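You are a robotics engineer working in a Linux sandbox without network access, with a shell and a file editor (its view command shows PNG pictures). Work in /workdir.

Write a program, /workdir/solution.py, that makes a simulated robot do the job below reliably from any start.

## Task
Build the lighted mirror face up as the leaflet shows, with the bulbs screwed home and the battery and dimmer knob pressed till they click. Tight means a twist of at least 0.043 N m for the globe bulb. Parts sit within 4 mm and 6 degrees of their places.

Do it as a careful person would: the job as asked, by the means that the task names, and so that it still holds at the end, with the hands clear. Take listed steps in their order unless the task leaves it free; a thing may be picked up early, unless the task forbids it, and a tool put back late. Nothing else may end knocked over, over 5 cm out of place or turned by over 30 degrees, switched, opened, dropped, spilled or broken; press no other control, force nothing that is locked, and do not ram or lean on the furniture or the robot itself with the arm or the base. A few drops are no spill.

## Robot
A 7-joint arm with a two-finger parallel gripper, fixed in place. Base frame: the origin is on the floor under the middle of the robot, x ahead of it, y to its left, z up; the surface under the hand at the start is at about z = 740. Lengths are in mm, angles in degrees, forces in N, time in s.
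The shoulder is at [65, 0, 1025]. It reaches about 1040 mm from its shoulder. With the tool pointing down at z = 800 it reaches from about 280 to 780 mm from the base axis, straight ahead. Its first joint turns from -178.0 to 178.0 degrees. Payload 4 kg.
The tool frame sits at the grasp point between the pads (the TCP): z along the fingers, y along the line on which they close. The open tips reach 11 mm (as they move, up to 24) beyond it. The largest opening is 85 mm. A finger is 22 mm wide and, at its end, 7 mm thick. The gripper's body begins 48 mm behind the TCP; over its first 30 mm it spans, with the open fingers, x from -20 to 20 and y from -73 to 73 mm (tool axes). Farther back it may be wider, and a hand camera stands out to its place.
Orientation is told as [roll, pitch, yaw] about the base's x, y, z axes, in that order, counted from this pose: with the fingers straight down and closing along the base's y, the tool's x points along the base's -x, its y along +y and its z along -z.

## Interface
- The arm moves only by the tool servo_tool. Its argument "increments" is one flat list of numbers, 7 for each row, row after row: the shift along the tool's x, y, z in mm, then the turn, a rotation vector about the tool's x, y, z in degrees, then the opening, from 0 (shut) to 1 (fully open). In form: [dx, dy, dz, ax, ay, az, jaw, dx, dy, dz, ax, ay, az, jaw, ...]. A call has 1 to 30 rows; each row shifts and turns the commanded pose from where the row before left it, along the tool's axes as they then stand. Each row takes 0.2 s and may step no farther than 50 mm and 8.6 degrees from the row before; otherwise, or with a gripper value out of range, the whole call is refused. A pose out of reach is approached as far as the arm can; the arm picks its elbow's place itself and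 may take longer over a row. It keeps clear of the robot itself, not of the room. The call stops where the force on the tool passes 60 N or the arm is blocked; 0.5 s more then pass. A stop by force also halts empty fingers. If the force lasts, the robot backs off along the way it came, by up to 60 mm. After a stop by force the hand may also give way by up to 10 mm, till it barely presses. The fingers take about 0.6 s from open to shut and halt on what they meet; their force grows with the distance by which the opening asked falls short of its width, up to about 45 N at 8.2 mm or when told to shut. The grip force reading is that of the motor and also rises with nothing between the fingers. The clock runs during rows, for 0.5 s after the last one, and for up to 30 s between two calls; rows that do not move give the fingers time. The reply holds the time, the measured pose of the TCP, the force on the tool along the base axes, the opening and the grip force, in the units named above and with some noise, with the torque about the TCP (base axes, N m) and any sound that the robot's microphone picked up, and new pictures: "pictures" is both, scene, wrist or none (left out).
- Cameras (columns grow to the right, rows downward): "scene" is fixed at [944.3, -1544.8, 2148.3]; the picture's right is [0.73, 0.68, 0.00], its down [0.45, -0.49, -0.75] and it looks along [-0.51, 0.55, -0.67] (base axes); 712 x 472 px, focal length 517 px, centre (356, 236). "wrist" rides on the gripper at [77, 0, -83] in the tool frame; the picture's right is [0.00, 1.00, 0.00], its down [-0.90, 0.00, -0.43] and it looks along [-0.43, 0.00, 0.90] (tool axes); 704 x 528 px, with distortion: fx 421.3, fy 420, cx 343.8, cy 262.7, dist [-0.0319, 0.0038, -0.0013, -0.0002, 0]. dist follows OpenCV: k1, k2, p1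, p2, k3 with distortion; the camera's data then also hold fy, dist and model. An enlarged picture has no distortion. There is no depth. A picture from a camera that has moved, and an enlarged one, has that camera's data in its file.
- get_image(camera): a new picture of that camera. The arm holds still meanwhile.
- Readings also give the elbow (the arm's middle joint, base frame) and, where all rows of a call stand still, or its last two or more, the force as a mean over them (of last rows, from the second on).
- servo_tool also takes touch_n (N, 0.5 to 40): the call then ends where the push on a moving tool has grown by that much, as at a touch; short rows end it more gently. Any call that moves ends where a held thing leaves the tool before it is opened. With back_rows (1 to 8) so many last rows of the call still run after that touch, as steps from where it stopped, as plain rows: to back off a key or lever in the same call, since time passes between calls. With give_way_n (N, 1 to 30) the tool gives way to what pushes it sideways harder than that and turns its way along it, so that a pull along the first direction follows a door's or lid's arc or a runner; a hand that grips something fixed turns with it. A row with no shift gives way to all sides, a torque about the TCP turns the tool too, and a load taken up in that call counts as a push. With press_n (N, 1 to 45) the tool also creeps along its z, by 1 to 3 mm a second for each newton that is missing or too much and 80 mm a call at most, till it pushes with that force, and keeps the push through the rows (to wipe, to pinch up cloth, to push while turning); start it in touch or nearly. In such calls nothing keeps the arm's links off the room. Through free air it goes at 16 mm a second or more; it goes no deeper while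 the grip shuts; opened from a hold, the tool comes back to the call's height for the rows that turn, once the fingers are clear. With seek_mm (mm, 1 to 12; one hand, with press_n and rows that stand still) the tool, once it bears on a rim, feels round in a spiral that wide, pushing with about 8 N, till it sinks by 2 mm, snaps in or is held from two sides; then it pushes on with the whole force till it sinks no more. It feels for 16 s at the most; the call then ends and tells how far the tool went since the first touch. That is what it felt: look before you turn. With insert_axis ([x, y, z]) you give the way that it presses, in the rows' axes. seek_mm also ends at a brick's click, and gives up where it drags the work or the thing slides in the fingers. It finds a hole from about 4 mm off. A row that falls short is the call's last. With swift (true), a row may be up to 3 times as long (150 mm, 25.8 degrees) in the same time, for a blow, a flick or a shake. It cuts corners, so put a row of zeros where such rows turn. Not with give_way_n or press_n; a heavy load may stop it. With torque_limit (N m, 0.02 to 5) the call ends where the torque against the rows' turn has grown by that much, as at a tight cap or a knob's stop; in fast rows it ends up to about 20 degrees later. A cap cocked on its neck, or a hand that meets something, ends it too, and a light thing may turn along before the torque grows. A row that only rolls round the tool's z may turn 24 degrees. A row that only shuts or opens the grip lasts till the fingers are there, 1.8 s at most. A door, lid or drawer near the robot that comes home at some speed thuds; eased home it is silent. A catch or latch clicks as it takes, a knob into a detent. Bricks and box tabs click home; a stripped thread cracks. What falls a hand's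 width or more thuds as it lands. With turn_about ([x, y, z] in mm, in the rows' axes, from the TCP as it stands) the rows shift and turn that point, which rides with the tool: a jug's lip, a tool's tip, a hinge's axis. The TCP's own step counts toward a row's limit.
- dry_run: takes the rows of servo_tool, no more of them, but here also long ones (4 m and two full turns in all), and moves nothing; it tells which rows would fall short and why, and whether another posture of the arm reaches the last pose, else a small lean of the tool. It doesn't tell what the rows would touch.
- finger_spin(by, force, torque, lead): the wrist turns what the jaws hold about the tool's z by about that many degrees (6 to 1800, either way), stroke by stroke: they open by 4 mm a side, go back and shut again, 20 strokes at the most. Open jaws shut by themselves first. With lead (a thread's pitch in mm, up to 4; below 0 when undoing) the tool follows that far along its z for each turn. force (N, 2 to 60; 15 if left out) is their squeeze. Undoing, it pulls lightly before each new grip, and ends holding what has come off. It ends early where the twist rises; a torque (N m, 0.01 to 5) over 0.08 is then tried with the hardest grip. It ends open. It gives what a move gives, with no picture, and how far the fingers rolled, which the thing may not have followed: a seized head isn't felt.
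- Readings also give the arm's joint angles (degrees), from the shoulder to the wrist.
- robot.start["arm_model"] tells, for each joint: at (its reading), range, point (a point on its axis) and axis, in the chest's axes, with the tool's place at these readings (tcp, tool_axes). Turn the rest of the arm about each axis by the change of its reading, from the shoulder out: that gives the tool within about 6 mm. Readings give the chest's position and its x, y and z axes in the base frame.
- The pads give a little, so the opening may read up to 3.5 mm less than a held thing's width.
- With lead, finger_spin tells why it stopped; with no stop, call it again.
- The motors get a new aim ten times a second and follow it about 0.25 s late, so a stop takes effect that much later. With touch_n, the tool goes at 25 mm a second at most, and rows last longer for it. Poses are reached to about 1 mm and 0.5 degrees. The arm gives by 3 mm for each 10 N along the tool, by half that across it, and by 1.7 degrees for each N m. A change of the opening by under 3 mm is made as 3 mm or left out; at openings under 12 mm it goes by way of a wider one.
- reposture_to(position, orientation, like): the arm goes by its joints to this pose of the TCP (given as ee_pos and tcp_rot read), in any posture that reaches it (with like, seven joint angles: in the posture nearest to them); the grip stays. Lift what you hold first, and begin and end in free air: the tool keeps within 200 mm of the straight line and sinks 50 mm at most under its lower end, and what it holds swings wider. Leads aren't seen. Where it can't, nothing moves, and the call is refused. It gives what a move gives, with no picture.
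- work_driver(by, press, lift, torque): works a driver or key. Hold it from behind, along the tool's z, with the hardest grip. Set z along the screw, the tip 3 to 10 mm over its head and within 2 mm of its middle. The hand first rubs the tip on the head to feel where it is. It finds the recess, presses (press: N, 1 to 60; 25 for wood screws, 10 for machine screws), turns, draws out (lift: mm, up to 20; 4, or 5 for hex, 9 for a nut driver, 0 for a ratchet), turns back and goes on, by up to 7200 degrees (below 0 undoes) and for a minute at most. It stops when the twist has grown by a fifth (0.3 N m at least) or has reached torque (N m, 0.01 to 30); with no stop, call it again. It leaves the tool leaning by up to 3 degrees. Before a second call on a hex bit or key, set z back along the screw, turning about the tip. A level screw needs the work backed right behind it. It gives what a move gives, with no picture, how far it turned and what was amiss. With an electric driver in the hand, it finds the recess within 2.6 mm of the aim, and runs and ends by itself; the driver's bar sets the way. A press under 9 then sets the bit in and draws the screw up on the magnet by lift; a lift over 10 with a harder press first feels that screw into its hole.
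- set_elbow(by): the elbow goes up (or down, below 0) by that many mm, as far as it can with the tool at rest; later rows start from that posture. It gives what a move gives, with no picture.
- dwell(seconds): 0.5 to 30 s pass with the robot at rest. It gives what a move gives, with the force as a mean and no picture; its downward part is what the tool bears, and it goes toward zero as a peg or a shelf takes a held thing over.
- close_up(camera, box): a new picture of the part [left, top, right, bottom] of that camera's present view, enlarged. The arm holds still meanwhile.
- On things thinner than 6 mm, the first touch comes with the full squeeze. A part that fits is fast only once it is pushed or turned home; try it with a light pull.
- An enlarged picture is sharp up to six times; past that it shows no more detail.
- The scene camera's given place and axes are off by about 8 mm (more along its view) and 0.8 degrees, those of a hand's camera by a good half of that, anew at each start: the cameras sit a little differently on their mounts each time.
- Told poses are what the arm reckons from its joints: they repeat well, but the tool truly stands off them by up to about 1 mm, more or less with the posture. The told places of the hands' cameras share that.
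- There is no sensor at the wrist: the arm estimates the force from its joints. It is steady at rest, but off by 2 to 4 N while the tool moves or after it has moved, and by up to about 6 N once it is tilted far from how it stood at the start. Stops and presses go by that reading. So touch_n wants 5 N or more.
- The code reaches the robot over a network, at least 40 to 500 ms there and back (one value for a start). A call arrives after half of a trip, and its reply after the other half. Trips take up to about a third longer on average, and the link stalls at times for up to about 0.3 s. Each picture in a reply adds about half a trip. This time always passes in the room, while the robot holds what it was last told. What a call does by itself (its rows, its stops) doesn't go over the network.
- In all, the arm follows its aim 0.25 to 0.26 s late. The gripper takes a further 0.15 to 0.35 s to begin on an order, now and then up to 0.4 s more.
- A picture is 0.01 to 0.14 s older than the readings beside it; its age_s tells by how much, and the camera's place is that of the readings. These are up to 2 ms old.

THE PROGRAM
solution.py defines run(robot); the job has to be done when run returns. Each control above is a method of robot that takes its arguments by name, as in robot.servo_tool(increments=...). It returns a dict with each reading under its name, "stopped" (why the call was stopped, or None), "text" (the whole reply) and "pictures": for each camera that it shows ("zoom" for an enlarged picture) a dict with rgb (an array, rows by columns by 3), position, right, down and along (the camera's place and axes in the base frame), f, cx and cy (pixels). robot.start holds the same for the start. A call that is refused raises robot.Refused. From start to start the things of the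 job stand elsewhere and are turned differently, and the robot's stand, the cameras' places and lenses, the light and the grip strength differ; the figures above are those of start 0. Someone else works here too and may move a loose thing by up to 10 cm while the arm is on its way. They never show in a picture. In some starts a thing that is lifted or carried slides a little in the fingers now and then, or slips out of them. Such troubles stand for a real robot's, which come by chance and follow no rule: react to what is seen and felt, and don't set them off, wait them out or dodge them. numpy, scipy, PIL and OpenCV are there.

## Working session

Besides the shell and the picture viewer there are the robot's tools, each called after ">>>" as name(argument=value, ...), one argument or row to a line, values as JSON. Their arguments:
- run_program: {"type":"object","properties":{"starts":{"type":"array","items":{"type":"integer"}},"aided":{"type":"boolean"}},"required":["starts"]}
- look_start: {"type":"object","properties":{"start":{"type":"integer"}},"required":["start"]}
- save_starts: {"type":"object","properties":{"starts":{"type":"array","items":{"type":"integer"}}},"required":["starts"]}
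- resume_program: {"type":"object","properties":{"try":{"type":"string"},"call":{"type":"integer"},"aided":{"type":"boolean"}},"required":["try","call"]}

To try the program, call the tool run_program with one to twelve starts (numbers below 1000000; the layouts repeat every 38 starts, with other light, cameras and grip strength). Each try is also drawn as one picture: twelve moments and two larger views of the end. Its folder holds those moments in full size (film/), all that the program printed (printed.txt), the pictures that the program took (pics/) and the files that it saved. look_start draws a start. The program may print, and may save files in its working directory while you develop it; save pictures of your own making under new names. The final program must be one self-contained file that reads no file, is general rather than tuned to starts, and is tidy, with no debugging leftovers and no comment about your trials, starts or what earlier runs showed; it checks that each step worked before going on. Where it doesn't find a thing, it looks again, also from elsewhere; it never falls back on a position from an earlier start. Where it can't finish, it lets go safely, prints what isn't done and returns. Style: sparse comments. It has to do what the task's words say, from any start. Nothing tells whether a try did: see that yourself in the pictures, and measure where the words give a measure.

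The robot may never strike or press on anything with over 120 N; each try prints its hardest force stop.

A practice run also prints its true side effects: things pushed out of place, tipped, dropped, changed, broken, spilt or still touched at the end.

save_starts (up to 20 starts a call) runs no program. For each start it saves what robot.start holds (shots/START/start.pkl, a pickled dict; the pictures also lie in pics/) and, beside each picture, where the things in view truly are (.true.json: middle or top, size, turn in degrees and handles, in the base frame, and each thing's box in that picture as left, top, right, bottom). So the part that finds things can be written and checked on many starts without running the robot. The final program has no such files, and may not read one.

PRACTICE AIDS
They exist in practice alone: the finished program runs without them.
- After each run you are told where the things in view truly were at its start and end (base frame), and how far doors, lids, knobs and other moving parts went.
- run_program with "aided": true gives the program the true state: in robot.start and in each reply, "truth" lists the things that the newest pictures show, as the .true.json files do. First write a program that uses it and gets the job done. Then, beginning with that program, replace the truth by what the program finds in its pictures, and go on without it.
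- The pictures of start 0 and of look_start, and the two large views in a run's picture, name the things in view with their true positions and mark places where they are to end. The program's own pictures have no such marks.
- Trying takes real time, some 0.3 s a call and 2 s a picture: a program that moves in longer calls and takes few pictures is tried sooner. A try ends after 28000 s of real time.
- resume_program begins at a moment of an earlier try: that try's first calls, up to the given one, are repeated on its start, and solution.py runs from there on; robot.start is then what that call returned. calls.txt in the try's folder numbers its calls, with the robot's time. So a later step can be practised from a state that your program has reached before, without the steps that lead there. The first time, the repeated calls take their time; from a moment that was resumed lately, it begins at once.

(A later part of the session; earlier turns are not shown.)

```bash
cd /workdir; cat src/g_handler.py
```

```text
# ---------------------------------------------------------------- picking up and putting down

# Width between the pads, and how far the TCP stays behind the part's origin.
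GRIPS = {BATTERY: (45, 17.5), RING: (35, 20), KNOB: (26, 20), BULB: (37.6, 9)}
STANDOFF, HOVER = 45, 28
CUP, CUP_HEIGHT = 22, 39.4


class Hold:
    """A way to hold a part: the tool's pose in the part's frame, with the pads closing along the part's y."""

    def __init__(self, width, height, lean, side, cost, level=0):
        R = hand(side, lean)
        self.tool, self.width, self.cost = Pose(level * Z - height * R[:, 2], R), width, cost


def holds(shape, leans, sides=(0, 180), ups=(0, 2.5)):
    width, height = GRIPS[shape]
    return [Hold(width, height + up, lean, side, lean / 6 + up / 2 + 2 * (shape is BULB and side == 0 and lean > 0))
            for lean in leans for side in sides for up in ups + (6,) * (shape is BULB)]


def any_holds(shape):
    return holds(shape, (0, 22, 45, 68, 90, 112) if shape is BULB else (0, 12, 24, 36))


def awkward_holds():
    """Holds on a bulb's globe that are askew to its axis, and holds on its cap."""
    askew = [Hold(GRIPS[BULB][0], height, lean, side, height / 3)
             for lean, side, height in product((20, 35, 50, 68, 90), range(0, 360, 14), (11, 17))
             if 0.1 < abs(toward(lean)[1] * toward(side)[1]) < 0.48]
    return askew + [Hold(13.4, height, lean, side, 20, -37) for height, lean, side in product((15, 19), (68, 90), (0, 180))]


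def spun(shape, pose):
    """The poses in which the part looks the same."""
    return [pose @ Pose(R=turn(a * Z)) for a in range(0, 360, 180 if shape is BATTERY else 15)]


def strain(tool):
    """A cost for poses near the arm's limits."""
    return max(0, 8 - ease(tool)) / 2 + max(0, abs(roll(tool)) - 100) / 15 + angle(tool.R[:, 2], -Z) / 25


def reachable(*tools):
    return all(ease(tool) > 0 for tool in tools) and abs(roll(tools[0])) < 165


class Handler(Bench):
    def landings(self, shape, tool_in_part, width, goals, things):
        """The tool poses that bring the part to one of these goals, with their costs, the best first."""
        tools = [(pose @ tool_in_part, goal) for goal in goals for pose in spun(shape, goal)]
        tools = [(tool, goal) for tool, goal in tools if tool.R[2, 2] < -0.3 and reachable(tool, tool.moved((HOVER + 10) * Z))]
        if not tools:
            return []
        gaps = self.gaps([tool.moved(4 * Z) for tool, _ in tools], width + 9, things)
        return sorted([(strain(tool) - min(gap, 16) / 3, tool, goal) for (tool, goal), gap in zip(tools, gaps) if gap > 1],
                      key=lambda landing: landing[0])

    def approaches(self, thing, hold, things):
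        """The tool poses and openings from which the part can be taken this way, with their costs."""
        tools = [pose @ hold.tool for pose in spun(thing.shape, thing.pose)]
        tools = [tool for tool in tools if tool.R[2, 2] < -0.4 and reachable(tool, tool.back(STANDOFF), tool.moved(STANDOFF * Z))]
        found = []
        for spare in (15, 8) if tools else ():
            jaw = hold.width + spare
            lowest = np.minimum(self.gaps(tools, hold.width, things), self.gaps(tools, jaw, [*things, thing]))
            beside = np.min([self.gaps([tool.back(d).moved(4 * Z) for tool in tools], jaw, things) for d in (0, 14, 30)], 0)
            found += [(hold.cost + strain(tool) - min(gap, 7) - spare / 5, tool, jaw)
                      for tool, low, gap in zip(tools, lowest, beside) if low > 0.7 and gap > 1.5]
        return found

    def plans(self, thing, ways, goals, things=None):
        """Grasps that can bring the part to one of these goals: (cost, hold, tool pose, opening), the best first."""
        things, found = [t for t in things or self.things if t is not thing], []
        for hold in ways:
            approaches = self.approaches(thing, hold, things)
            landings = approaches and self.landings(thing.shape, hold.tool, hold.width, goals, things)
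            found += [(cost + landings[0][0], hold, tool, jaw) for cost, tool, jaw in approaches if landings]
        return sorted(found, key=lambda plan: plan[0])

    def inspect(self, thing):
        """Measure a loose part anew from close by."""
        views = self.close_looks(thing.pose.p, thing)
        if not refine(thing, views, self.things, 16, 6):
            self.forget(thing)
            self.take_stock(views)
            raise Trouble(f'the {thing.shape.name} is not where it was')
        say('inspected', self.told(thing))
        self.take_stock(views)

    def pick(self, thing, plans):
        for _, hold, tool, jaw in plans[:12]:
            path = self.route(tool.back(STANDOFF), [tool])
            if path:
                break
        else:
            raise Trouble(f'no way to take the {thing.shape.name}')
        self.arm.jaw = jaw
        self.follow(*path)
        view, planned = self.snap(), tool @ hold.tool.inverse()
        seen = Thing(thing.shape, planned)
        score = fit(seen, [view], (2, 2, 0.7), (1, 1, 2 if thing.shape is BATTERY else 0.01), self.but(thing), reach=3)
        say('pick', self.told(seen), score, 'moved', seen.pose.p - planned.p, 'lean', angle(hold.tool.R[:, 2], -Z), 'jaw', jaw, 'roll', roll(tool), 'ease', ease(tool))
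        if score < 0.45 or norm(seen.pose.p - planned.p) > 4:
            self.inspect(thing)
            raise Trouble(f'the {thing.shape.name} has moved')
        tool = seen.pose @ hold.tool
        self.follow(tool.back(28))
        self.arm.move(tool, step=5, touch_n=8)
        if norm(self.arm.pose.p - tool.p) > 3:
            self.back_off()
            self.inspect(thing)
            raise Trouble(f'the fingers were stopped on their way to the {thing.shape.name}')
        self.held = Thing(thing.shape, self.arm.pose.inverse() @ seen.pose)
        self.held.pose.p[1] = 0
        self.forget(thing)
        self.arm.grip(hold.width - 6.5)
        say('gripped', self.arm.width, self.held.pose.p)
        if abs(self.arm.width - hold.width) > 3:
            self.release()
            raise Trouble(f'the {thing.shape.name} was not gripped')
        self.carry(self.arm.pose.moved(STANDOFF * Z), step=15)

    def carry(self, *path, **options):
        self.follow(*path, **options)
        if not self.arm.holding:
            raise Trouble(f'the {self.held.shape.name} slipped out')

    def back_off(self, distance=STANDOFF):
        self.arm.move(self.arm.pose.back(distance), step=15)

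    def release(self, spare=10):
        """Let go; returns the part at the pose in which it was left."""
        thing, self.held = Thing(self.held.shape, self.arm.pose @ self.held.pose), None
        if self.gaps([self.arm.pose], self.arm.width, self.things) < 2:
            self.arm.move(self.arm.pose.moved(3 * Z))
        self.arm.grip(self.arm.width + spare)
        self.back_off()
        return thing

    def see_held(self, view):
        """Measure how the part sits between the pads; returns it in the base frame."""
        shape, expected = self.held.shape, view.tool @ self.held.pose
        slides = grid(10, 1)[:, (0, 2, 1)] @ view.tool.R.T
        slide = slides[(scan(Thing(shape, expected), [view], slides) - 0.01 * norm(slides)).argmax()]
        stayed, slid = Thing(shape, expected), Thing(shape, expected.moved(slide))
        loose = 2 if shape is BULB else 0.5
        scores = (fit(stayed, [view], (0.7, 0.5, 0.7), (loose, 1.5, 0.5), reach=1.5),
                  fit(slid, [view], (3, 0.5, 3), (loose, 6, 0.5), reach=3) - 0.08)
        best = (stayed, slid)[np.argmax(scores)]
        say('in hand', self.told(best), np.array(scores), 'change', view.tool.local(best.pose.p) - self.held.pose.p, turn_of(expected.R.T @ best.pose.R))
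        if max(scores) > 0.35:
            self.held.pose = view.tool.inverse() @ best.pose
        return Thing(shape, view.tool @ self.held.pose)

    def bring(self, goals, height):
        """Carry the part to `height` over the handiest of these goals; returns that goal, spun to suit the hand."""
        for _, tool, goal in self.can_land(goals)[:12]:
            hover = tool.moved(height * Z)
            lookouts = [self.aimed(goal.p - 12 * Z, tool.R, distance, 0.35) for distance in (175, 205)]
            lookouts = [pose for pose in lookouts if ease(pose) > 0 and self.gaps([pose], self.arm.width, self.things, self.held) > 15]
            first = [*lookouts, hover.moved(20 * Z)][0]
            path = self.route(first, [hover, tool])
            if path:
                self.carry(*path)
                return tool @ self.held.pose
        raise Trouble(f'no way to put the {self.held.shape.name} in its place')

    def insert(self, host, seats, depth):
        """Lower the held part into one of these seats on `host`, which it enters `depth` mm before it rests."""
        def above(height):
            return (host.pose @ seat).moved(height * Z) @ self.held.pose.inverse()

        for _ in range(3):
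            seat = host.pose.inverse() @ self.bring([host.pose @ seat for seat in seats], depth + HOVER)
            views = [self.snap()]
            self.track(host, views, self.see_held(views[0]))
            self.carry(above(depth + HOVER))
            views.append(self.snap())
            if not self.track(host, views, self.see_held(views[1])):
                self.refind(host)
                continue
            self.carry(above(depth + 14), step=10)
            self.carry(above(depth + 4), step=5)
            say('entry', (self.arm.pose.p - above(depth + 4).p))
            short = np.clip(3.5 - self.gaps([above(0)], self.arm.width, self.things)[0], 0, depth / 3)
            self.arm.move(above(short - 1), step=3, touch_n=7)
            say('lowered', (self.arm.pose.p - above(0).p), bool(self.arm.reply['stopped']), self.arm.reply['wrist_force'])
            if self.arm.holding and self.arm.pose.p[2] > above(depth / 2).p[2]:
                self.arm.stay(10, press_n=9, seek_mm=3, insert_axis=(-Z @ self.arm.pose.R).tolist())
                say('SOUGHT', (self.arm.pose.p - above(0).p), self.arm.reply['stopped'])
            off = self.arm.pose.p - above(0).p
            if self.arm.holding and off[2] < depth / 2 and norm(off[:2]) < 3.5:
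                return
            self.carry(self.arm.pose.moved(HOVER * Z), step=10)
        raise Trouble(f'the {self.held.shape.name} did not go in')

    def drags(self, bulb):
        """Ways to slide a bulb to where it can be taken, the fingertips set on its globe: (tool pose, shift), the best first."""
        others, out, found, useless = self.but(bulb), bearing(bulb.pose.p - SHOULDER), [], []
        least = [min(bulb.gap(thing), 2) - 1.5 for thing in others]
        for heading, lean, side in product(bearing(self.tray.pose.R[:, 0]) + np.arange(0, 360, 5), (0, 10, 20), (90, -90)):
            tool = Pose(bulb.pose.p, hand(heading, lean, out)).back(CUP_HEIGHT)
            for shift in np.outer(range(0, 160, 10), toward(heading + side)):
                moved, poses = Thing(BULB, bulb.pose.moved(shift)), [tool.moved(shift), tool.moved(shift).back(STANDOFF)]
                blocked = any(moved.gap(thing) < gap for thing, gap in zip(others, least))
                if blocked or not reachable(*poses) or self.gaps(poses, CUP, others).min() < 2.5:
                    break
                room = min(thing.distance(moved.pose.p + 25 * Z) for thing in others if thing.shape is not BOARD)
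                found.append((norm(shift) / 8 + lean / 4 + strain(tool) - min(room, 60), tool, shift))
        for _, tool, shift in sorted(found, key=lambda drag: drag[0]):
            if shift.any() and all(norm(shift - other) > 9 for other in useless):
                if self.plans(Thing(BULB, bulb.pose.moved(shift)), any_holds(BULB), self.free_spots(BULB), others):
                    yield tool, shift
                else:
                    useless.append(shift)

    def drag(self, bulb):
        for tool, shift in islice(self.drags(bulb), 6):
            path = self.route(tool.back(STANDOFF), [tool, tool.moved(shift)])
            if path:
                say('drag', shift @ self.frame.R, angle(tool.R[:, 2], -Z))
                self.arm.jaw = CUP
                self.follow(*path)
                self.follow(tool.back(8), step=15)
                self.arm.move(tool.back(-3), step=2, touch_n=5)
                pressing = self.arm.pose.back(-2)
                say('cupped', tool.local(self.arm.pose.p), self.arm.reply['stopped'], self.arm.reply['wrist_force'])
                self.arm.move(pressing, pressing.moved(shift), step=4, touch_n=18)
                say('dragged', tool.moved(shift).local(self.arm.pose.p), self.arm.reply['stopped'], self.arm.reply['wrist_force'])
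                bulb.pose = bulb.pose.moved((self.arm.pose.p - tool.p) * (1, 1, 0))
                self.arm.move(self.arm.pose.back(6), step=2)
                self.back_off()
                self.inspect(bulb)
                return bulb

    def free_holes(self):
        seats = [Pose(np.add(hole, 22 * Z)) for hole in TRAY_HOLES]
        return [seat for seat in seats if all(t.distance(self.tray.pose(seat.p[None])) > 24 for t in self.loose)]

    def free_spots(self, shape, anyhow=False):
        """Resting poses on open stretches of the mat; a bulb's globe faces the robot unless any way will do."""
        spots = self.frame([(u, v, 25) for u in range(190, 400, 20) for v in range(-140, -60, 20)])
        room = np.min([t.distance(spots) for t in [self.tray, *self.loose]], 0)
        spots = spots[np.argsort(norm(spots - SHOULDER) / 40 - np.minimum(room, 70))[:3]]
        if shape is not BULB:
            return [Pose(spot - 11 * Z, self.frame.R) for spot in spots]
        ways = product(range(0, 360, 45), (68, 98)) if anyhow else product((-40, 0, 40), [68])
        return [Pose(spot, turn((bearing(SHOULDER - spot) + way) * Z) @ turn(tilt * Y)) for way, tilt in ways for spot in spots]

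    def can_land(self, goals):
        return self.landings(self.held.shape, self.held.pose.inverse(), self.arm.width, goals, self.things)

    def lay_down(self):
        spots = self.free_spots(self.held.shape)
        goal = self.bring(spots if self.can_land(spots) else self.free_spots(self.held.shape, anyhow=True), HOVER)
        self.see_held(self.snap())
        tool = goal @ self.held.pose.inverse()
        self.carry(tool.moved(8 * Z), step=20)
        self.arm.move(tool.moved(-1.5 * Z), step=3, touch_n=5)
        return self.leave()

    def stand_in_tray(self):
        self.insert(self.tray, self.free_holes(), 13)
        return self.leave()

    def leave(self):
        thing = self.release()
        self.things.append(thing)
        self.loose.append(thing)
        self.inspect(thing)
        return thing
```

```bash
cd /workdir; cat src/h_builder.py src/z_run.py; cat dev/debug.py; cat dev/inc.sh
```

```text
# ---------------------------------------------------------------- building the mirror

TORQUE, PITCH = 0.08, 2.8
SNAP_FITS = BATTERY, KNOB


class Seat:
    """A part's place: the height of its origin when home, when merely put in, and as it first meets the housing."""

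    def __init__(self, shape, at, home, rest, entry, leans):
        self.shape, self.leans, self.travel, self.depth = shape, leans, rest - home, entry - rest
        self.home, self.rest = Pose((*at, home)), Pose((*at, rest))
        self.part = Thing(shape, None)


def flat(yaw, dip):
    """Tool axes in the pane's frame: the pads above and below it, the fingers along y turned by `yaw` and dipped."""
    along = toward(90 - yaw)
    return turn(-dip * X) @ np.c_[np.cross(-Z, along), -Z, along]


def at_edge(x, yaw, dip, above, depth=0):
    """A tool pose at the pane's lower front edge."""
    R = flat(yaw, dip)
    return Pose((x, -110, -PANE_THICKNESS) + R @ (0, -above, depth), R)


def tipped(pose, y, degrees):
    """The pane's pose with its front raised about the line across its underside at y."""
    pivot = Pose((0, y, -PANE_THICKNESS))
    return pose @ pivot @ Pose(R=turn(-degrees * X)) @ pivot.inverse()


def stroke(centre, heading, lean, sweep):
    """Leaning tool poses that turn a globe clockwise about the vertical."""
    return [Pose(centre - (sweep - a) * PITCH / 360 * Z, hand(heading + a, lean, heading + a)).back(GRIPS[BULB][1])
            for a in np.linspace(sweep, -sweep, 13)]


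def rolled(a, b):
    """How far the hand turns clockwise from pose a to pose b."""
    return wrap(bearing(a.R[:, 1]) - bearing(b.R[:, 1]))


class Builder(Handler):
    def fetch(self, shape, ways, goals):
        """Pick up the part of this kind that is easiest to bring to the goals."""
        if not self.stock(shape) and not self.search(shape, self.arm.pose.p, 3):
            raise Trouble(f'a {shape.name} was not found')
        for _ in range(6):
            parts = sorted(self.stock(shape), key=lambda t: norm(t.pose.p - SHOULDER))
            for thing in parts:
                plans = self.plans(thing, ways, goals)
                if plans:
                    return self.pick(thing, plans)
            if not any(self.shift(thing) for thing in parts if thing in self.loose):
                break
        raise Trouble(f'no way to take a {shape.name}')

    def shift(self, thing):
        """Move a part to where it is easier to take, a bulb into the tray if it can; tells whether there was a way."""
        say('shift', self.told(thing))
        self.inspect(thing)
        spots = self.free_spots(thing.shape)
        options = [(any_holds(thing.shape), spots, self.lay_down)]
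        if thing.shape is BULB:
            holes = [self.tray.pose @ hole for hole in self.free_holes()]
            options = [(holds(BULB, (20, 32, 44), sides=(180,)), holes, self.stand_in_tray), *options,
                       (awkward_holds(), spots, self.lay_down),
                       (holds(BULB, (90, 112, 135, 158)), self.free_spots(BULB, anyhow=True), self.lay_down)]
        for ways, goals, put in options:
            plans = self.plans(thing, ways, goals)
            if plans:
                self.pick(thing, plans)
                return put()
        return thing.shape is BULB and self.drag(thing)

    def height_in(self, seat, views):
        """How far above its home these pictures show a part in the seat, or None if they show none."""
        home, others = self.housing.pose @ seat.home, self.but(seat.part)
        tries = [Thing(seat.shape, home.moved(z * Z)) for z in np.arange(0, seat.travel + 2, 1.5)]
        seen = max(tries, key=lambda t: evidence(t, views, others, 0.6))
        score = fit(seen, views, (0.7, 0.7, 1.5), 0.5, others, reach=2)
        if seat.shape in SNAP_FITS:
            score = confirmed(seen, views, others)
        off = home.local(seen.pose.p)
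        say('in seat', self.told(seen), score, agreement(seen, views, others), off)
        if score > 0.45 and norm(off[:2]) < 3 and abs(off[2] - seat.travel / 2) < seat.travel / 2 + 3:
            return off[2]

    def measure(self, seat, view):
        """The part's height above its home, from this picture or else from closer looks; None if it isn't there."""
        height = view and self.height_in(seat, [view])
        if height is None:
            views = self.close_looks(self.housing.pose(seat.rest.p + 12 * Z), seat.part)
            if not self.track(self.housing, views):
                self.refind(self.housing)
                views = self.close_looks(self.housing.pose(seat.rest.p + 12 * Z), seat.part)
            height = self.height_in(seat, views)
        self.things, self.built = self.but(seat.part), [thing for thing in self.built if thing is not seat.part]
        if height is not None:
            self.count_in(seat, height)
        elif seat.shape is RING:
            self.find_cocked(seat, views)
        return height

    def find_cocked(self, seat, views):
        """Count a ring that hangs askew on its socket among the loose parts."""
        top = self.housing.pose(seat.home.p + 12 * Z)
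        poses = [Pose(top, turn(tilt * toward(way))) for tilt in (18, 36) for way in range(0, 360, 30)]
        ring = Thing(RING, best_fit(RING, [*poses, Pose(top + 7 * Z)], views, self.things, 9))
        say('cocked', self.told(ring), agreement(ring, views, self.things))
        if agreement(ring, views, self.things) > 0.5:
            self.things.append(ring)
            self.loose.append(ring)

    def count_in(self, seat, height):
        seat.part.pose = self.housing.pose @ seat.home.moved(height * Z)
        self.things.append(seat.part)
        self.built.append(seat.part)

    def install(self, seat):
        shape, height = seat.shape, None
        if seat.part in self.things or self.missing(shape):
            height = self.measure(seat, self.look(self.housing.pose(seat.rest.p), 230))
        if height is None:
            self.fetch(shape, holds(shape, seat.leans), [self.housing.pose @ seat.rest])
            self.arm.clicks = 0
            self.insert(self.housing, [seat.rest], seat.depth)
            if shape in SNAP_FITS:
                self.arm.jaw = 0
                self.push(((self.housing.pose @ seat.home) @ self.held.pose.inverse()).p[2] - 2)
            self.release()
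            self.count_in(seat, 0 if self.arm.clicks else seat.travel)
            height = self.measure(seat, self.snap())
        if height is not None and (shape is BULB or shape in SNAP_FITS and (height > 2.5 or not self.arm.clicks)):
            self.screw_home(seat.part) if shape is BULB else self.press_home(seat.part)
            height = self.measure(seat, self.snap())
        if height is None:
            self.dropped = True
            raise Trouble(f'the {shape.name} is not in its place')
        if height > 2.5:
            raise Trouble(f'the {shape.name} is not home')

    def fit_bulb(self, seat, ring):
        if seat.part not in self.things:
            self.install(ring)
        self.install(seat)

    def push(self, lowest):
        """Push straight down until there is a click, the force is at its limit or the TCP is at the height `lowest`."""
        aim, force = self.arm.pose, np.zeros(3)
        for _ in range(30):
            aim, start = aim.moved((*0.12 * force[:2], -np.clip((54 - force[2]) / 4, 1, 4))), aim
            if not self.arm.move(aim, step=2, start=start):
                return
            force = np.array(self.arm.reply['wrist_force'])
            say('   pushed', self.arm.pose.p[2] - lowest, self.arm.pose.p - aim.p, force, turn_of(self.arm.pose.R @ aim.R.T))
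            if force[2] > (20 if self.arm.clicks else 51) or self.arm.pose.p[2] < lowest:
                break
        self.arm.move(self.arm.pose, step=4, start=aim)
        say('   eased', self.arm.pose.p[2] - lowest, self.arm.reply['wrist_force'])

    def press_home(self, part):
        """Push on the part with shut fingers until it has clicked."""
        top, out = part.pose(8 * Z), bearing(part.pose.p - SHOULDER)
        tools = [Pose(top, hand(out + swivel, lean, out)).back(fingertip(0)) for lean in (0, 4, 8) for swivel in (0, 40, -40)]
        tools = [tool for tool in tools if ease(tool.moved(15 * Z)) > 1]
        self.arm.grip(0)
        self.travel(*[tool.moved(15 * Z) for tool in tools])
        self.arm.move(self.arm.pose.moved(-20 * Z), step=3, touch_n=6)
        self.push(self.arm.pose.p[2] - 16)
        self.arm.move(self.arm.pose.moved(60 * Z), step=15)
        self.arm.grip(70)
        if not self.arm.clicks:
            raise Trouble(f'the {part.shape.name} did not click')

    def screw_home(self, bulb):
        tight = self.screw(bulb)
        self.back_off()
        if not tight:
            raise Trouble('the bulb did not come tight')

    def screw(self, bulb):
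        centre, others = bulb.pose.p, self.but(bulb)
        out, self.arm.jaw = bearing(centre - SHOULDER), GRIPS[BULB][0] + 12
        upright = Pose(centre + GRIPS[BULB][1] * Z, hand(out))
        path = ease(upright.back(32)) > 2 and self.route(upright.back(32), [upright])
        if path:
            self.follow(*path)
            self.follow(upright, step=8, touch_n=10)
            return self.spin()
        for lean, sweep, swivel in product((14, 22, 30, 38), (45, 35), (0, 15, -15)):
            poses = stroke(centre, out + swivel, lean, sweep)
            lowest = [pose.moved(-8 * Z) for pose in poses]
            if min(map(ease, [poses[0].back(32), *poses, *lowest])) > 3 and self.gaps(lowest, self.arm.jaw, others).min() > 2:
                path = self.route(poses[0].back(32), poses[::3])
                if path:
                    say('wind', lean, sweep, swivel)
                    self.follow(*path)
                    self.follow(poses[0], step=8, touch_n=10)
                    return self.wind(centre, out + swivel, lean, sweep)
        raise Trouble('no way to turn the bulb')

    def spin(self):
        stops = 0
        for _ in range(7):
            reply = self.arm.note(self.robot.finger_spin(by=400, force=15, torque=TORQUE, lead=PITCH))
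            say('spin', reply['stopped'], reply['fingers rolled'], self.arm.pose.p, self.arm.width)
            stops = ('twist' in (reply['stopped'] or '')) * (1 + stops * (reply['fingers rolled'] < 60))
            if stops == 2:
                return True
        return False

    def wind(self, centre, heading, lean, sweep):
        """Screw in a bulb that the hand can only reach leaning, until two strokes in a row meet its resistance."""
        width, lowest, turned, stops, aim = GRIPS[BULB][0], self.housing.pose.p[2] + GLOBE_HOME, 0, 0, None
        while stops < 2 and turned < 4 * 360:
            poses = stroke(np.r_[centre[:2], max(centre[2] - turned * PITCH / 360, lowest)], heading, lean, sweep)
            if aim:
                self.follow(*[pose for pose in poses[:0:-1] if rolled(pose, aim) > 3], poses[0], start=aim)
            self.arm.grip(width - 3.5)
            say('   grip', self.arm.width, self.arm.reply['gripper_force'], self.arm.pose.p - poses[0].p)
            free = self.arm.move(*poses[1:], start=poses[0], torque_limit=0.25)
            aim = poses[-1] if free else self.arm.pose
            say('   stroke', free, rolled(poses[0], aim), turned, self.arm.reply['moment'], self.arm.reply['wrist_force'])
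            turned += max(rolled(poses[0], aim), 20)
            stops = (not free) * (1 + stops * (rolled(poses[0], aim) < 45))
            self.arm.grip(width + 12)
        return stops == 2

    def pane_moves(self, x, yaw):
        """The tool's poses to pinch the pane, lift it, hang it on the far sockets and let its front down."""
        pane, grip, seat = self.pane.pose, at_edge(x, yaw, 0, 1.5), self.housing.pose.moved(PANE_THICKNESS * Z)
        pinch = pane @ at_edge(x, yaw, 27 + max(yaw - 15, 0) / 5, 9)
        lifted = tipped(pane, 72 if pane.p[2] > seat.p[2] - 5 else 49, 19) @ grip
        hung = tipped(seat.moved(SOCKET_TOP * Z), 68, 8) @ grip
        raised = Pose(lifted.p * (1, 1, 0) + (hung.p[2] + 62) * Z + ((seat.p - pane.p) @ seat.R[:, 1]) * seat.R[:, 1], lifted.R)
        lowering = [seat.moved(z * Z) @ at_edge(x, yaw, dip, 11, depth)
                    for z, dip, depth in ((22, 27, 0), (14, 35, -12), (-3, 35, -14), (-3, 35, -60))]
        return [pinch.back(STANDOFF).moved(70 * Z), pinch.back(STANDOFF), pinch], [lifted, raised], hung, lowering

    def pane_grips(self):
        """Places and yaws for the grip on the pane, the best first, each with the loose parts that are in its way."""
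        found, fixed = [], self.but(self.pane, self.housing, *self.loose)
        for x, yaw in product(range(-75, 91, 15), (5, 10, 15, 20, 25, 30, 36, 42)):
            pinch, lift, hung, lowering = self.pane_moves(x, yaw)
            poses = [*pinch, *lift, hung, *lowering]
            room, lever = min(map(ease, poses)), abs(toward(yaw) @ (x, 110, 0))
            if room > 0 and min(self.gaps([*pinch, *lowering], 22, fixed).min(), self.gaps([*lift, hung], 3, fixed).min()) > -0.5:
                blockers = [t for t in self.loose if min(Thing(HAND, pose).gap(t) for pose in poses) < 4]
                found.append((lever / 20 + abs(yaw - 15) / 8 - min(room, 12) / 2 + len(blockers), x, yaw, blockers))
        return [grip[1:] for grip in sorted(found, key=lambda grip: grip[0])]

    def pane_plan(self, grips):
        """The first of these grips with which the arm can do all the moves, and the path to it."""
        for x, yaw, blockers in grips:
            pinch, lift, hung, lowering = self.pane_moves(x, yaw)
            margin = -15 * toward(bearing(hung.back(WRIST_TO_TCP).p))
            path = (x, yaw) not in self.failed_grips and self.route(
                pinch[0], [*pinch[1:], *lift, hung.moved(20 * Z + margin), hung.moved(-14 * Z + margin), *lowering])
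            say('   grip', x, yaw, len(blockers), bool(path))
            if path:
                return x, yaw, blockers, path
        raise Trouble('no way to take the pane')

    def shut_in(self, thing):
        """Whether the seated pane would keep the hand from this part."""
        seated = Thing(PANE, self.housing.pose.moved(PANE_THICKNESS * Z))
        things = [seated, *self.but(self.pane, *self.loose)]
        return thing.gap(seated) < 3 or thing.gap(seated) < 45 and not self.plans(
            thing, any_holds(thing.shape), self.free_spots(thing.shape), things)

    def clear_way(self):
        """Move the parts that the pane would shut in or the hand would meet; tells whether any was moved."""
        parts = dict.fromkeys([*filter(self.shut_in, self.loose), *self.pane_plan(self.pane_grips())[2]])
        return any([self.shift(part) for part in parts if part in self.loose])

    def see_pane(self):
        """Measure the pane from above; tells whether it is down on the housing."""
        views = self.overviews(self.pane, 290)
        score = fit(self.pane, views, (4, 4, 10), 2, self.but(self.housing), reach=5)
        if score < 0.45:
            views = self.overviews(self.pane, 380)
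            levels = (self.table + 33, *self.housing.pose.p[2] + PANE_THICKNESS + np.array([0, SOCKET_TOP]))
            hints = [Pose((*self.pane.pose.p[:2], z), self.housing.pose.R) for z in levels]
            seen, score = max((find_large(PANE, views, hint, 120, range(-24, 25, 3), []) for hint in hints), key=lambda f: f[1])
            if score < 0.4:
                raise Trouble('the pane was not found again')
            self.pane.pose = seen.pose
        if abs(self.pane.pose.p[2] - self.table - 33) < 2.5 and angle(self.pane.pose.R[:, 2], Z) < 2:
            self.level(self.pane, self.table + 33, views)
        off = self.housing.pose.local(self.pane.pose.p) - PANE_THICKNESS * Z
        say('pane', self.told(self.pane), score, off)
        if norm(off) < 60:
            self.track(self.housing, views)
            off = self.housing.pose.local(self.pane.pose.p) - PANE_THICKNESS * Z
        return norm(off) < 3.5 and angle(self.pane.pose.R[:, 2], Z) < 2.5

    def fit_pane(self):
        for _ in range(6):
            seated = self.see_pane()
            if seated or not self.clear_way():
                break
        if not seated:
            self.hang_pane()
            if not self.see_pane():
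                raise Trouble('the pane is not down on the housing')
        self.pane.pose = Pose((*self.pane.pose.p[:2], self.housing.pose.p[2] + PANE_THICKNESS), self.housing.pose.R)
        self.built.append(self.pane)

    def hang_pane(self):
        self.arm.jaw = 22
        x, yaw, _, path = self.pane_plan([grip for grip in self.pane_grips() if not grip[2]])
        pinch, lift, hung, lowering = self.pane_moves(x, yaw)
        say('pane plan', x, yaw)
        self.failed_grips.add((x, yaw))
        self.follow(*path)
        self.pinch_pane(*pinch)
        self.carry_pane([pinch[2], *lift, hung.moved(20 * Z), hung.moved(6 * Z), hung.moved(-7 * Z)])
        self.failed_grips.remove((x, yaw))
        bent = norm(turn_of(self.arm.pose.R @ hung.R.T))
        say('probe', bent, turn_of(self.arm.pose.R @ hung.R.T) @ self.housing.pose.R, self.arm.pose.p - hung.moved(-7 * Z).p)
        missed = bent > 0.75
        last = hung.moved((0 if missed else -14) * Z)
        if self.arm.move(last, step=3, start=hung.moved(-7 * Z)):
            self.arm.jaw = 22
            self.arm.move(*lowering[:1 if missed else -1], step=3, sweep=3, start=last)
        self.pane.pose = self.housing.pose.moved((PANE_THICKNESS + SOCKET_TOP * missed) * Z)
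        self.arm.grip(22)
        self.arm.move(self.arm.pose.back(50), step=10)
        self.follow(self.arm.pose.moved(100 * Z))
        self.arm.jaw = 85

    def pinch_pane(self, high, before, pinch):
        self.follow(before, step=30)
        seen = Thing(PANE, self.pane.pose)
        score = fit(seen, [self.snap()], 1, 0.3, self.but(self.pane), reach=2)
        say('pane edge', score, seen.pose.p - self.pane.pose.p)
        if score < 0.4 or norm(seen.pose.p - self.pane.pose.p) > 3 or not self.arm.move(pinch, step=10, touch_n=10):
            self.follow(before, high, step=15)
            raise Trouble('the pane could not be taken where it was seen')
        self.arm.grip(0)

    def carry_pane(self, poses):
        """Take the pinched pane through these poses, or else back the way it came."""
        for i, step in enumerate((3, 8, 20, 6, 3)):
            moved = self.arm.move(poses[i + 1], step=step, sweep=1.5, start=poses[i])
            say('carried', moved, self.arm.width, self.arm.reply['joint angles'], self.arm.pose.p - poses[i + 1].p, self.arm.reply['wrist_force'])
            if not self.arm.holding:
                self.pane.pose = Pose(self.pane.pose.p + (self.arm.pose.p - poses[0].p) * (1, 1, 0), self.pane.pose.R)
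            elif moved:
                continue
            else:
                self.arm.move(*poses[i::-1], step=5, sweep=1.5)
            self.arm.grip(22)
            self.back_off(60)
            raise Trouble('the pane could not be carried to the housing')

    def recover(self):
        """After a mishap: raise the hand, put down what it holds, and look for what it has lost."""
        self.arm.move(self.arm.pose.moved(30 * Z), step=15)
        if self.held and self.arm.holding:
            holes = [self.tray.pose @ hole for hole in self.free_holes() if self.held.shape is BULB]
            self.stand_in_tray() if self.can_land(holes) else self.lay_down()
        elif self.held:
            lost, self.held, self.dropped = self.held, None, True
            self.arm.jaw = 85
            self.search(lost.shape, self.arm.pose(lost.pose.p), 1)

    def persist(self, step, *arguments):
        """Do a step, trying again after each mishap; returns what kept it from being done, or None."""
        trouble = None
        for _ in range(8):
            try:
                if trouble:
                    self.recover()
                return step(*arguments)
            except (Trouble, self.robot.Refused) as mishap:
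                say('TROUBLE', step.__name__, mishap)
                trouble = mishap
        return trouble

    def steps(self):
        yield 'finding the kit', self.explore
        yield 'the battery', self.install, Seat(BATTERY, POCKET, -10, 2, 8, (0, 12))
        yield 'the pane', self.fit_pane
        sockets = sorted(SOCKETS, key=lambda s: -norm(self.housing.pose((*s, 0)) - SHOULDER))
        rings = [Seat(RING, socket, 10, 10, 29, (0, 12, 24)) for socket in sockets]
        for i, ring in enumerate(rings):
            yield f'ring {i + 1}', self.install, ring
        for i, ring in enumerate(rings):
            yield f'bulb {i + 1}', self.fit_bulb, Seat(BULB, sockets[i], GLOBE_HOME, 52.5, 57.5, (0, 15, 28)), ring
        yield 'the knob', self.install, Seat(KNOB, SHAFT, 11, 13, 20, (0, 12, 24))

    def withdraw(self):
        if self.held and self.arm.holding:
            self.persist(self.recover)
        if self.held and self.arm.holding:
            self.arm.move(self.arm.pose.moved(-300 * Z), step=5, touch_n=6)
            self.release()
        self.arm.move(self.arm.pose.back(40), self.arm.pose.back(40).moved(60 * Z), step=20)


def run(robot):
    builder = Builder(robot)
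    for name, *step in builder.steps():
        say('=====', name, builder.arm.reply['clock'])
        trouble = builder.persist(*step)
        if trouble:
            print(f'Not done: {name} and all that follows it in the leaflet ({trouble}).')
            break
    else:
        print('The mirror is built.')
    builder.withdraw()

import pickle, sys, time, traceback
np.set_printoptions(suppress=True, precision=2, linewidth=200)
LOG = open('log.txt', 'w'); CALLS = []; TRUTH = []; RESUME = None
def say(*a):
    print(f'[{len(CALLS)}]', *[round(float(x), 2) if isinstance(x, (float, np.floating)) else x for x in a], file=LOG, flush=True)
class Recorder:
    def __init__(s, robot):
        s.robot, s.start, s.Refused, s.old = robot, robot.start, robot.Refused, []
        if RESUME: s.start, s.old = pickle.load(open(f'/workdir/runs/{RESUME[0]}/calls.pkl', 'rb')); s.old = s.old[:RESUME[1]]
    def live(s, name, k):
        if len(CALLS) >= len(s.old): return getattr(s.robot, name)(**k)
        n, _, o, who = s.old[len(CALLS)]; assert n == name, (len(CALLS), n, name, who)
        if o is None: raise s.Refused()
        return {**o, 'pictures': {n: {**p, 'rgb': cv2.imdecode(p['rgb'], 1)} for n, p in o['pictures'].items()}}
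    def __getattr__(s, name):
        def call(**k):
            who = [f.name for f in traceback.extract_stack()[:-1]][-5:]
            try: o = s.live(name, k)
            except s.Refused as e:
                CALLS.append((name, k, None, who)); say('REFUSED', name, e); raise
            c = dict(o); c['pictures'] = {n: {**p, 'rgb': cv2.imencode('.png', p['rgb'])[1]} for n, p in o.get('pictures', {}).items()}
            if name != 'get_image': c.pop('truth', None)
            elif 'truth' in o: TRUTH[:] = o['truth']
            CALLS.append((name, k, c, who))
            if o.get('stopped') and 'as much as' not in o['stopped'] and 'twist' not in o['stopped']: say('STOPPED', o['stopped'])
            if 'heard' in o['text']: say('HEARD', [l for l in o['text'].split('\n') if 'heard' in l])
            if 'out of reach' in o['text'] and name != 'dry_run': say('REACH', [l for l in o['text'].split('\n') if 'out of reach' in l])
            return o
        return call
_run = run
def run(robot):
    t = time.time()
    try: _run(Recorder(robot))
    finally:
        say('real time', time.time() - t, 'cpu', time.process_time())
        pickle.dump((dict(robot.start), CALLS), open('calls.pkl', 'wb'))
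def _told(self, th):
    key = {'battery': 'pack'}.get(th.shape.name, th.shape.name); c = th.pose((0, 0, {'bulb': -8, 'pane': -1.5}.get(th.shape.name, 0)))
    where = f"{th.shape.name}@{np.round(self.frame.local(th.pose.p)).astype(int)} t{angle(th.pose.R[:, 2], Z):.0f}"
    t = min([t for t in TRUTH if t['name'].endswith(key)], key=lambda t: norm(c - t['centre']), default=None)
    if t is None or norm(c - t['centre']) > 30: return where
    return where + f"/{t['tilt']} err{np.round(c - t['centre'], 1)}" + (f" yaw{wrap(2 * (bearing(th.pose.R[:, 0]) - t['yaw'])) / 2:.1f}" if key in ('pack', 'pane') else '')
Bench.told = _told
#!/bin/bash
for d in /workdir/runs/${1}_start${2:-*}; do echo "== $(basename $d) $(tail -1 $d/log.txt | cut -c1-40)"
grep -E "TROUBLE|SOUGHT|REACH|REFUSED|probe|pane plan|drag |gone|cocked|HEARD|STOPPED" $d/log.txt | grep -v "heard: snap'\]$" | grep -v "STOPPED stopped in row [0-9]*: it sank" | sed 's/stopped in row [0-9]*: //; s/; the commanded pose is now the measured one//' | cut -c1-150 | awk '{k=$0; sub(/^\[[0-9]+\] /,"",k); if (k!=p) print; p=k}' | head -${3:-25}; done
```

```bash
cd /workdir; grep -n "bulb 6" runs/034_start20/log.txt; awk '/===== bulb 6/{f=1} f' runs/034_start20/log.txt | cut -c1-200 | head -60; cat dev/scene.py; cat dev/lib.py | head -60
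```

```text
273:[587] ===== bulb 6 1244.7
[587] ===== bulb 6 1244.7
[590] in seat ring@[105 -67  57] t1/0 err[0.4 1.  1.1] 0.91 0.91 [-0.67  1.4   1.47]
[593] in seat bulb@[106 -67  97] t0 0.22 0.22 [0.21 1.9  7.03]
[598] track housing 0.6 [ 0.62  0.75 -0.02]
[598]    firm 0.67 [ 0.09 -0.31 -0.01] housing@[ 1  1 46] t0/0 err[1.  0.5 8.7] -45.24
[598] in seat bulb@[107 -68  87] t0 0.15 0.15 [ 0.41  0.09 -2.32]
[601] found
[604] found
[607] found
[610] found
[613] found
[616] found
[619] found
[622] found bulb@[184 139  18] t160/160 err[ 0.8  0.9 -0.4]
[622] shift bulb@[184 139  18] t160/160 err[ 0.8  0.9 -0.4]
[627] inspected bulb@[184 139  18] t161/160 err[ 0.8  0.9 -0.2]
[627] TROUBLE fit_bulb no way to take a bulb
[631] in seat ring@[105 -67  57] t0/0 err[0.6 0.9 0.8] 0.93 0.93 [-0.65  0.57  1.11]
[631] shift bulb@[184 139  18] t161/160 err[ 0.8  0.9 -0.2]
[636] inspected bulb@[184 139  19] t161/160 err[0.9 0.9 0.3]
[636] TROUBLE fit_bulb no way to take a bulb
[640] in seat ring@[105 -67  56] t1/0 err[0.5 0.8 0.4] 0.93 0.93 [-0.64  0.49  0.72]
[640] shift bulb@[184 139  19] t161/160 err[0.9 0.9 0.3]
[645] inspected bulb@[184 139  19] t162/160 err[0.7 0.9 0.6]
[645] TROUBLE fit_bulb no way to take a bulb
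[649] in seat ring@[105 -67  57] t0/0 err[0.7 1.  0.7] 0.92 0.92 [-0.67  0.71  1.1 ]
[649] shift bulb@[184 139  19] t162/160 err[0.7 0.9 0.6]
[654] inspected bulb@[184 139  19] t162/160 err[0.7 0.6 0.9]
[654] TROUBLE fit_bulb no way to take a bulb
[658] in seat ring@[105 -67  57] t1/0 err[0.4 1.  0.9] 0.92 0.92 [-0.88  0.57  1.29]
[658] shift bulb@[184 139  19] t162/160 err[0.7 0.6 0.9]
[663] inspected bulb@[184 139  19] t161/160 err[0.6 0.8 0.4]
[663] TROUBLE fit_bulb no way to take a bulb
[667] in seat ring@[105 -67  57] t1/0 err[0.4 0.9 0.5] 0.93 0.93 [-0.79  0.44  0.91]
[667] shift bulb@[184 139  19] t161/160 err[0.6 0.8 0.4]
[672] inspected bulb@[184 139  18] t161/160 err[ 0.7  0.9 -0.2]
[672] TROUBLE fit_bulb no way to take a bulb
[676] in seat ring@[105 -67  57] t1/0 err[0.4 1.  1.1] 0.92 0.92 [-0.86  0.54  1.41]
[676] shift bulb@[184 139  18] t161/160 err[ 0.7  0.9 -0.2]
[681] inspected bulb@[184 139  19] t162/160 err[0.7 1.  0.2]
[681] TROUBLE fit_bulb no way to take a bulb
[685] in seat ring@[105 -67  57] t1/0 err[0.6 1.3 0.8] 0.93 0.93 [-0.91  0.83  1.2 ]
[685] shift bulb@[184 139  19] t162/160 err[0.7 1.  0.2]
[690] inspected bulb@[184 139  19] t162/160 err[0.7 0.9 0.4]
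[690] TROUBLE fit_bulb no way to take a bulb
[691] real time 2854.04 cpu 234.91
"""offline Builders from stored scenes: data/scenes/N.pkl = dict(things=[(name,p,R)], cam, start)"""
__name__='x'; exec(open('/workdir/dev/grab.py').read())
import os
Bench.told=lambda s,t:f"{t.shape.name}@{np.round(s.frame.local(t.pose.p)).astype(int)} t{angle(t.pose.R[:, 2], Z):.0f}"
def store(run):
    def hook(ns):
        def f(s,*a,**k):
            c=s.camera; os.makedirs('/workdir/data/scenes',exist_ok=True)
            pickle.dump(dict(things=[(t.shape.name,t.pose.p.copy(),t.pose.R.copy()) for t in s.things],cam=(c.mount.p,c.mount.R,c.correction.p,c.correction.R)),open(f"/workdir/data/scenes/{run.split('start')[1]}.pkl",'wb')); raise SystemExit
        ns['Builder'].install=f
    replay(run,hook)
def scene(n):
    d=pickle.load(open(f'/workdir/data/scenes/{n}.pkl','rb')); th=[Thing(globals()[t[0].upper()],Pose(t[1],t[2])) for t in d['things']]
    b=Builder.__new__(Builder); b.things=th; b.housing=th[0]; b.table=th[0].pose.p[2]-46; b.tray=th[1]; b.frame=Pose(th[0].pose.p-46*Z,th[0].pose.R)
    b.loose=[t for t in th if t.shape in KIT]; b.pane=[t for t in th if t.shape is PANE][0]; b.built=[]; b.held=None; b.dropped=False
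    b.tray.pose=Pose((*b.tray.pose.p[:2],b.table+21),turn(bearing(b.tray.pose.R[:,0])*Z)); b.things[2].pose=b.tray.pose; b.pane.pose=Pose((*b.pane.pose.p[:2],b.table+33),turn(bearing(b.pane.pose.R[:,0])*Z))
    c=d['cam']; b.camera=Camera(Pose(c[0],c[1])); b.camera.correction=Pose(c[2],c[3])
    return b
import glob, pickle, time, sys
for f in sorted(glob.glob('/workdir/src/[a-y]_*.py')): exec(compile(open(f).read(), f, 'exec'))
np.set_printoptions(suppress=True, precision=2, linewidth=170)
def load(s):
    d = pickle.load(open(f'/workdir/data/set{s}.pkl', 'rb')); st = d['start']
    class Rb: start = st
    cam = Camera(Arm(Rb).pose.inverse() @ camera_pose(st['pictures']['wrist'])); V = {}
    for n, (p, w) in d['views'].items():
        p['rgb'] = cv2.imdecode(p['rgb'], 1); V[n] = View(p, cam, w)
    return d, V, cam, Pose(*d['H'])
def draw(v, things, others=(), k=2, box=None):
    im = v.rgb[:, :, ::-1].copy(); im[~v.clear] = im[~v.clear] // 2 + np.array([60, 0, 60], np.uint8)
    im = cv2.resize(im, None, fx=k, fy=k, interpolation=cv2.INTER_CUBIC)
    for t in things:
        for p in v.project(t.pose(shown(t, v, others)[:, 0])): cv2.circle(im, tuple(np.round(((p + .5) * k - .5) * 8).astype(int)), 9, (0, 0, 255), -1, cv2.LINE_AA, 3)
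    if box is not None:
        c = ((v.project(box[0]) + .5) * k).astype(int); r = int(box[1]); im = cv2.copyMakeBorder(im, 900, 900, 900, 900, 0); c = np.clip(c + 900, r, 9000); im = im[c[1] - r:c[1] + r, c[0] - r:c[0] + r]
    return im
def sheet(ims, cols, out='/tmp/a.png'):
    ims = list(ims)
    while len(ims) % cols: ims.append(ims[0] * 0)
    cv2.imwrite(out, np.vstack([np.hstack(ims[i:i + cols]) for i in range(0, len(ims), cols)]))
def calibrated(s):
    d, V, cam, H = load(s); h = Thing(HOUSING, H.moved(786 * Z)); vs = [V[n] for n in V if n[0] in 'fc']
    fit(h, vs, 10, (.01, .01, 3), reach=6, free_camera=True); a = fit(h, vs, 10, (.01, .01, 3), reach=2, free_camera=True)
    cam.doubt = .8
    for v in V.values(): v.mask_fingers(.8)
    return d, V, cam, H, h, a
class Replay:
    """feeds recorded replies back, so that explore() can be re-run offline"""
    class Refused(Exception): pass
    def __init__(s, folder):
        s.start, s.calls = pickle.load(open(f'/workdir/runs/{folder}/calls.pkl', 'rb')); s.i = 0
    def reply(s, i):
        o = dict(s.calls[i][2]); o['pictures'] = {n: {**p, 'rgb': cv2.imdecode(p['rgb'], 1)} for n, p in o['pictures'].items()}; return o
    def view(s, i, cam):
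        w = next(c[2]['grip_width'] for c in s.calls[i::-1] if c[2] and 'grip_width' in c[2])
        return View(s.reply(i)['pictures']['wrist'], cam, w)
    def __getattr__(s, name):
        def call(**k):
            assert s.calls[s.i][0] == name, (s.i, name, s.calls[s.i][0]); s.i += 1
            if s.calls[s.i - 1][2] is None: raise s.Refused()
            return s.reply(s.i - 1)
        return call
def say(*a): print(*[round(float(x), 2) if isinstance(x, (float, np.floating)) else x for x in a])
def rebind(things):
    for t in things: t.shape = globals()[t.shape.name.upper()]
def compare(th, T):
    key = {'battery': 'pack'}.get(th.shape.name, th.shape.name); c = th.pose((0, 0, -8 * (th.shape is BULB)))
    t = min([t for t in T if t['name'].endswith(key)], key=lambda t: norm(c - t['centre']), default=None)
    if t is None: return 'no truth'
    return f"{th.shape.name} err {np.round(c - t['centre'], 1)} tilt {angle(th.pose.R[:, 2], Z):.0f}/{t['tilt']}" + (f" yaw {wrap(2 * (bearing(th.pose.R[:, 0]) - t['yaw'])) / 2:.1f}" if key == 'pack' else '')
def replay(folder, hook=None, stop=None):
    """re-run that try's own solution.py offline; hook(ns) may patch it"""
    src = open(f'/workdir/runs/{folder}/solution.py').read().split('import pickle, sys, time, traceback')[0]
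    ns = {}; exec(src, ns); r = Replay(folder); ns['say'] = lambda *a: None; ns['Bench'].told = lambda s, t: ''; ns['replay'] = r
    if hook: hook(ns)
    try: ns['run'](r)
    except (SystemExit, IndexError): pass
    return ns
```

```bash
cd /workdir; grep -h -E "lowered|SOUGHT|=====|pick " runs/034_start22/log.txt | awk '/bulb 1/{f=1} f' | cut -c1-220 | head -70
```

```text
[363] ===== bulb 1 453.6
[369] pick bulb@[ 195 -204   18] t67/68 err[ 1.4 -1.4 -0.8] 0.88 moved [-0.57 -1.15 -0.64] lean 28.0 jaw 52.6 roll -34.88 ease 58.78
[381] lowered [ 0.86 -0.26  4.75] True [-2.0, -1.1, 1.6]
[382] SOUGHT [1.06 1.64 1.25] stopped in row 10: it sank and bears again, or is held from two sides; the commanded pose is now the measured one
[394] ===== bulb 2 620.1
[400] pick bulb@[ 232 -140   25] t66/67 err[0.7 0.4 0.1] 0.95 moved [-0.04  0.17  0.71] lean 28.0 jaw 52.6 roll -66.64 ease 6.02
[412] lowered [-0.55  0.95  3.24] False [-3.6, -3.1, 5.7]
[413] SOUGHT [ 0.65 -3.75 -6.76] stopped in row 10: it sank and bears again, or is held from two sides; the commanded pose is now the measured one
[422] lowered [-0.43  0.18  2.87] True [-1.9, -0.5, 0.7]
[423] SOUGHT [ 3.37  1.78 -4.13] stopped in row 10: it sank and bears again, or is held from two sides; the commanded pose is now the measured one
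[432] lowered [-0.17  0.52  3.12] True [-3.3, 0.0, 1.6]
[433] SOUGHT [-2.07 -0.58 -1.08] stopped in row 10: it sank and bears again, or is held from two sides; the commanded pose is now the measured one
[445] ===== bulb 3 822.4
[451] pick bulb@[256   0  44] t0/0 err[ 2.1 -0.5  1. ] 0.92 moved [0.74 0.13 0.89] lean 0.0 jaw 52.6 roll -20.89 ease 69.29
[463] lowered [-0.18  0.5  -0.02] False [-3.0, -1.7, 1.1]
[475] ===== bulb 4 977.0
[481] pick bulb@[326   0  43] t0/0 err[ 1.3 -0.1  0.5] 0.91 moved [ 0.54 -0.07  0.49] lean 0.0 jaw 52.6 roll -14.09 ease 65.44
[493] lowered [ 0.22 -0.77 -0.37] False [-0.4, -0.7, 0.6]
[505] ===== bulb 5 1132.7
[511] pick bulb@[256  70  43] t0/0 err[ 1.1 -0.2  0.3] 0.84 moved [ 0.26 -0.28  0.42] lean 0.0 jaw 52.6 roll -23.37 ease 61.0
[523] lowered [-0.56 -0.22 -0.43] True [-1.4, -0.6, 2.0]
[535] ===== bulb 6 1289.9
[546] pick bulb@[364  84  25] t67/68 err[ 0.7  0.3 -0.1] 0.9 moved [-0.09 -0.21  0.67] lean 68.0 jaw 52.6 roll 64.26 ease 25.31
[565] pick bulb@[ 232 -140   25] t68/68 err[ 0.1 -0.7 -0.2] 0.9 moved [-0.88 -0.31  0.9 ] lean 15.0 jaw 52.6 roll 85.09 ease 10.1
[577] lowered [-0.53  0.6   3.14] True [-1.8, -1.3, 1.3]
[578] SOUGHT [-0.93  1.4  -0.86] stopped in row 10: it sank and bears again, or is held from two sides; the commanded pose is now the measured one
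[590] ===== the knob 1499.2
[593] pick knob@[-181 -182   14] t1/0 err[ 1.5  0.  -0.4] 0.75 moved [0.15 0.07 0.51] lean 0.0 jaw 41 roll -97.27 ease 58.38
[605] lowered [-0.77  0.03  0.7 ] False [-3.1, -1.7, 4.6]
```

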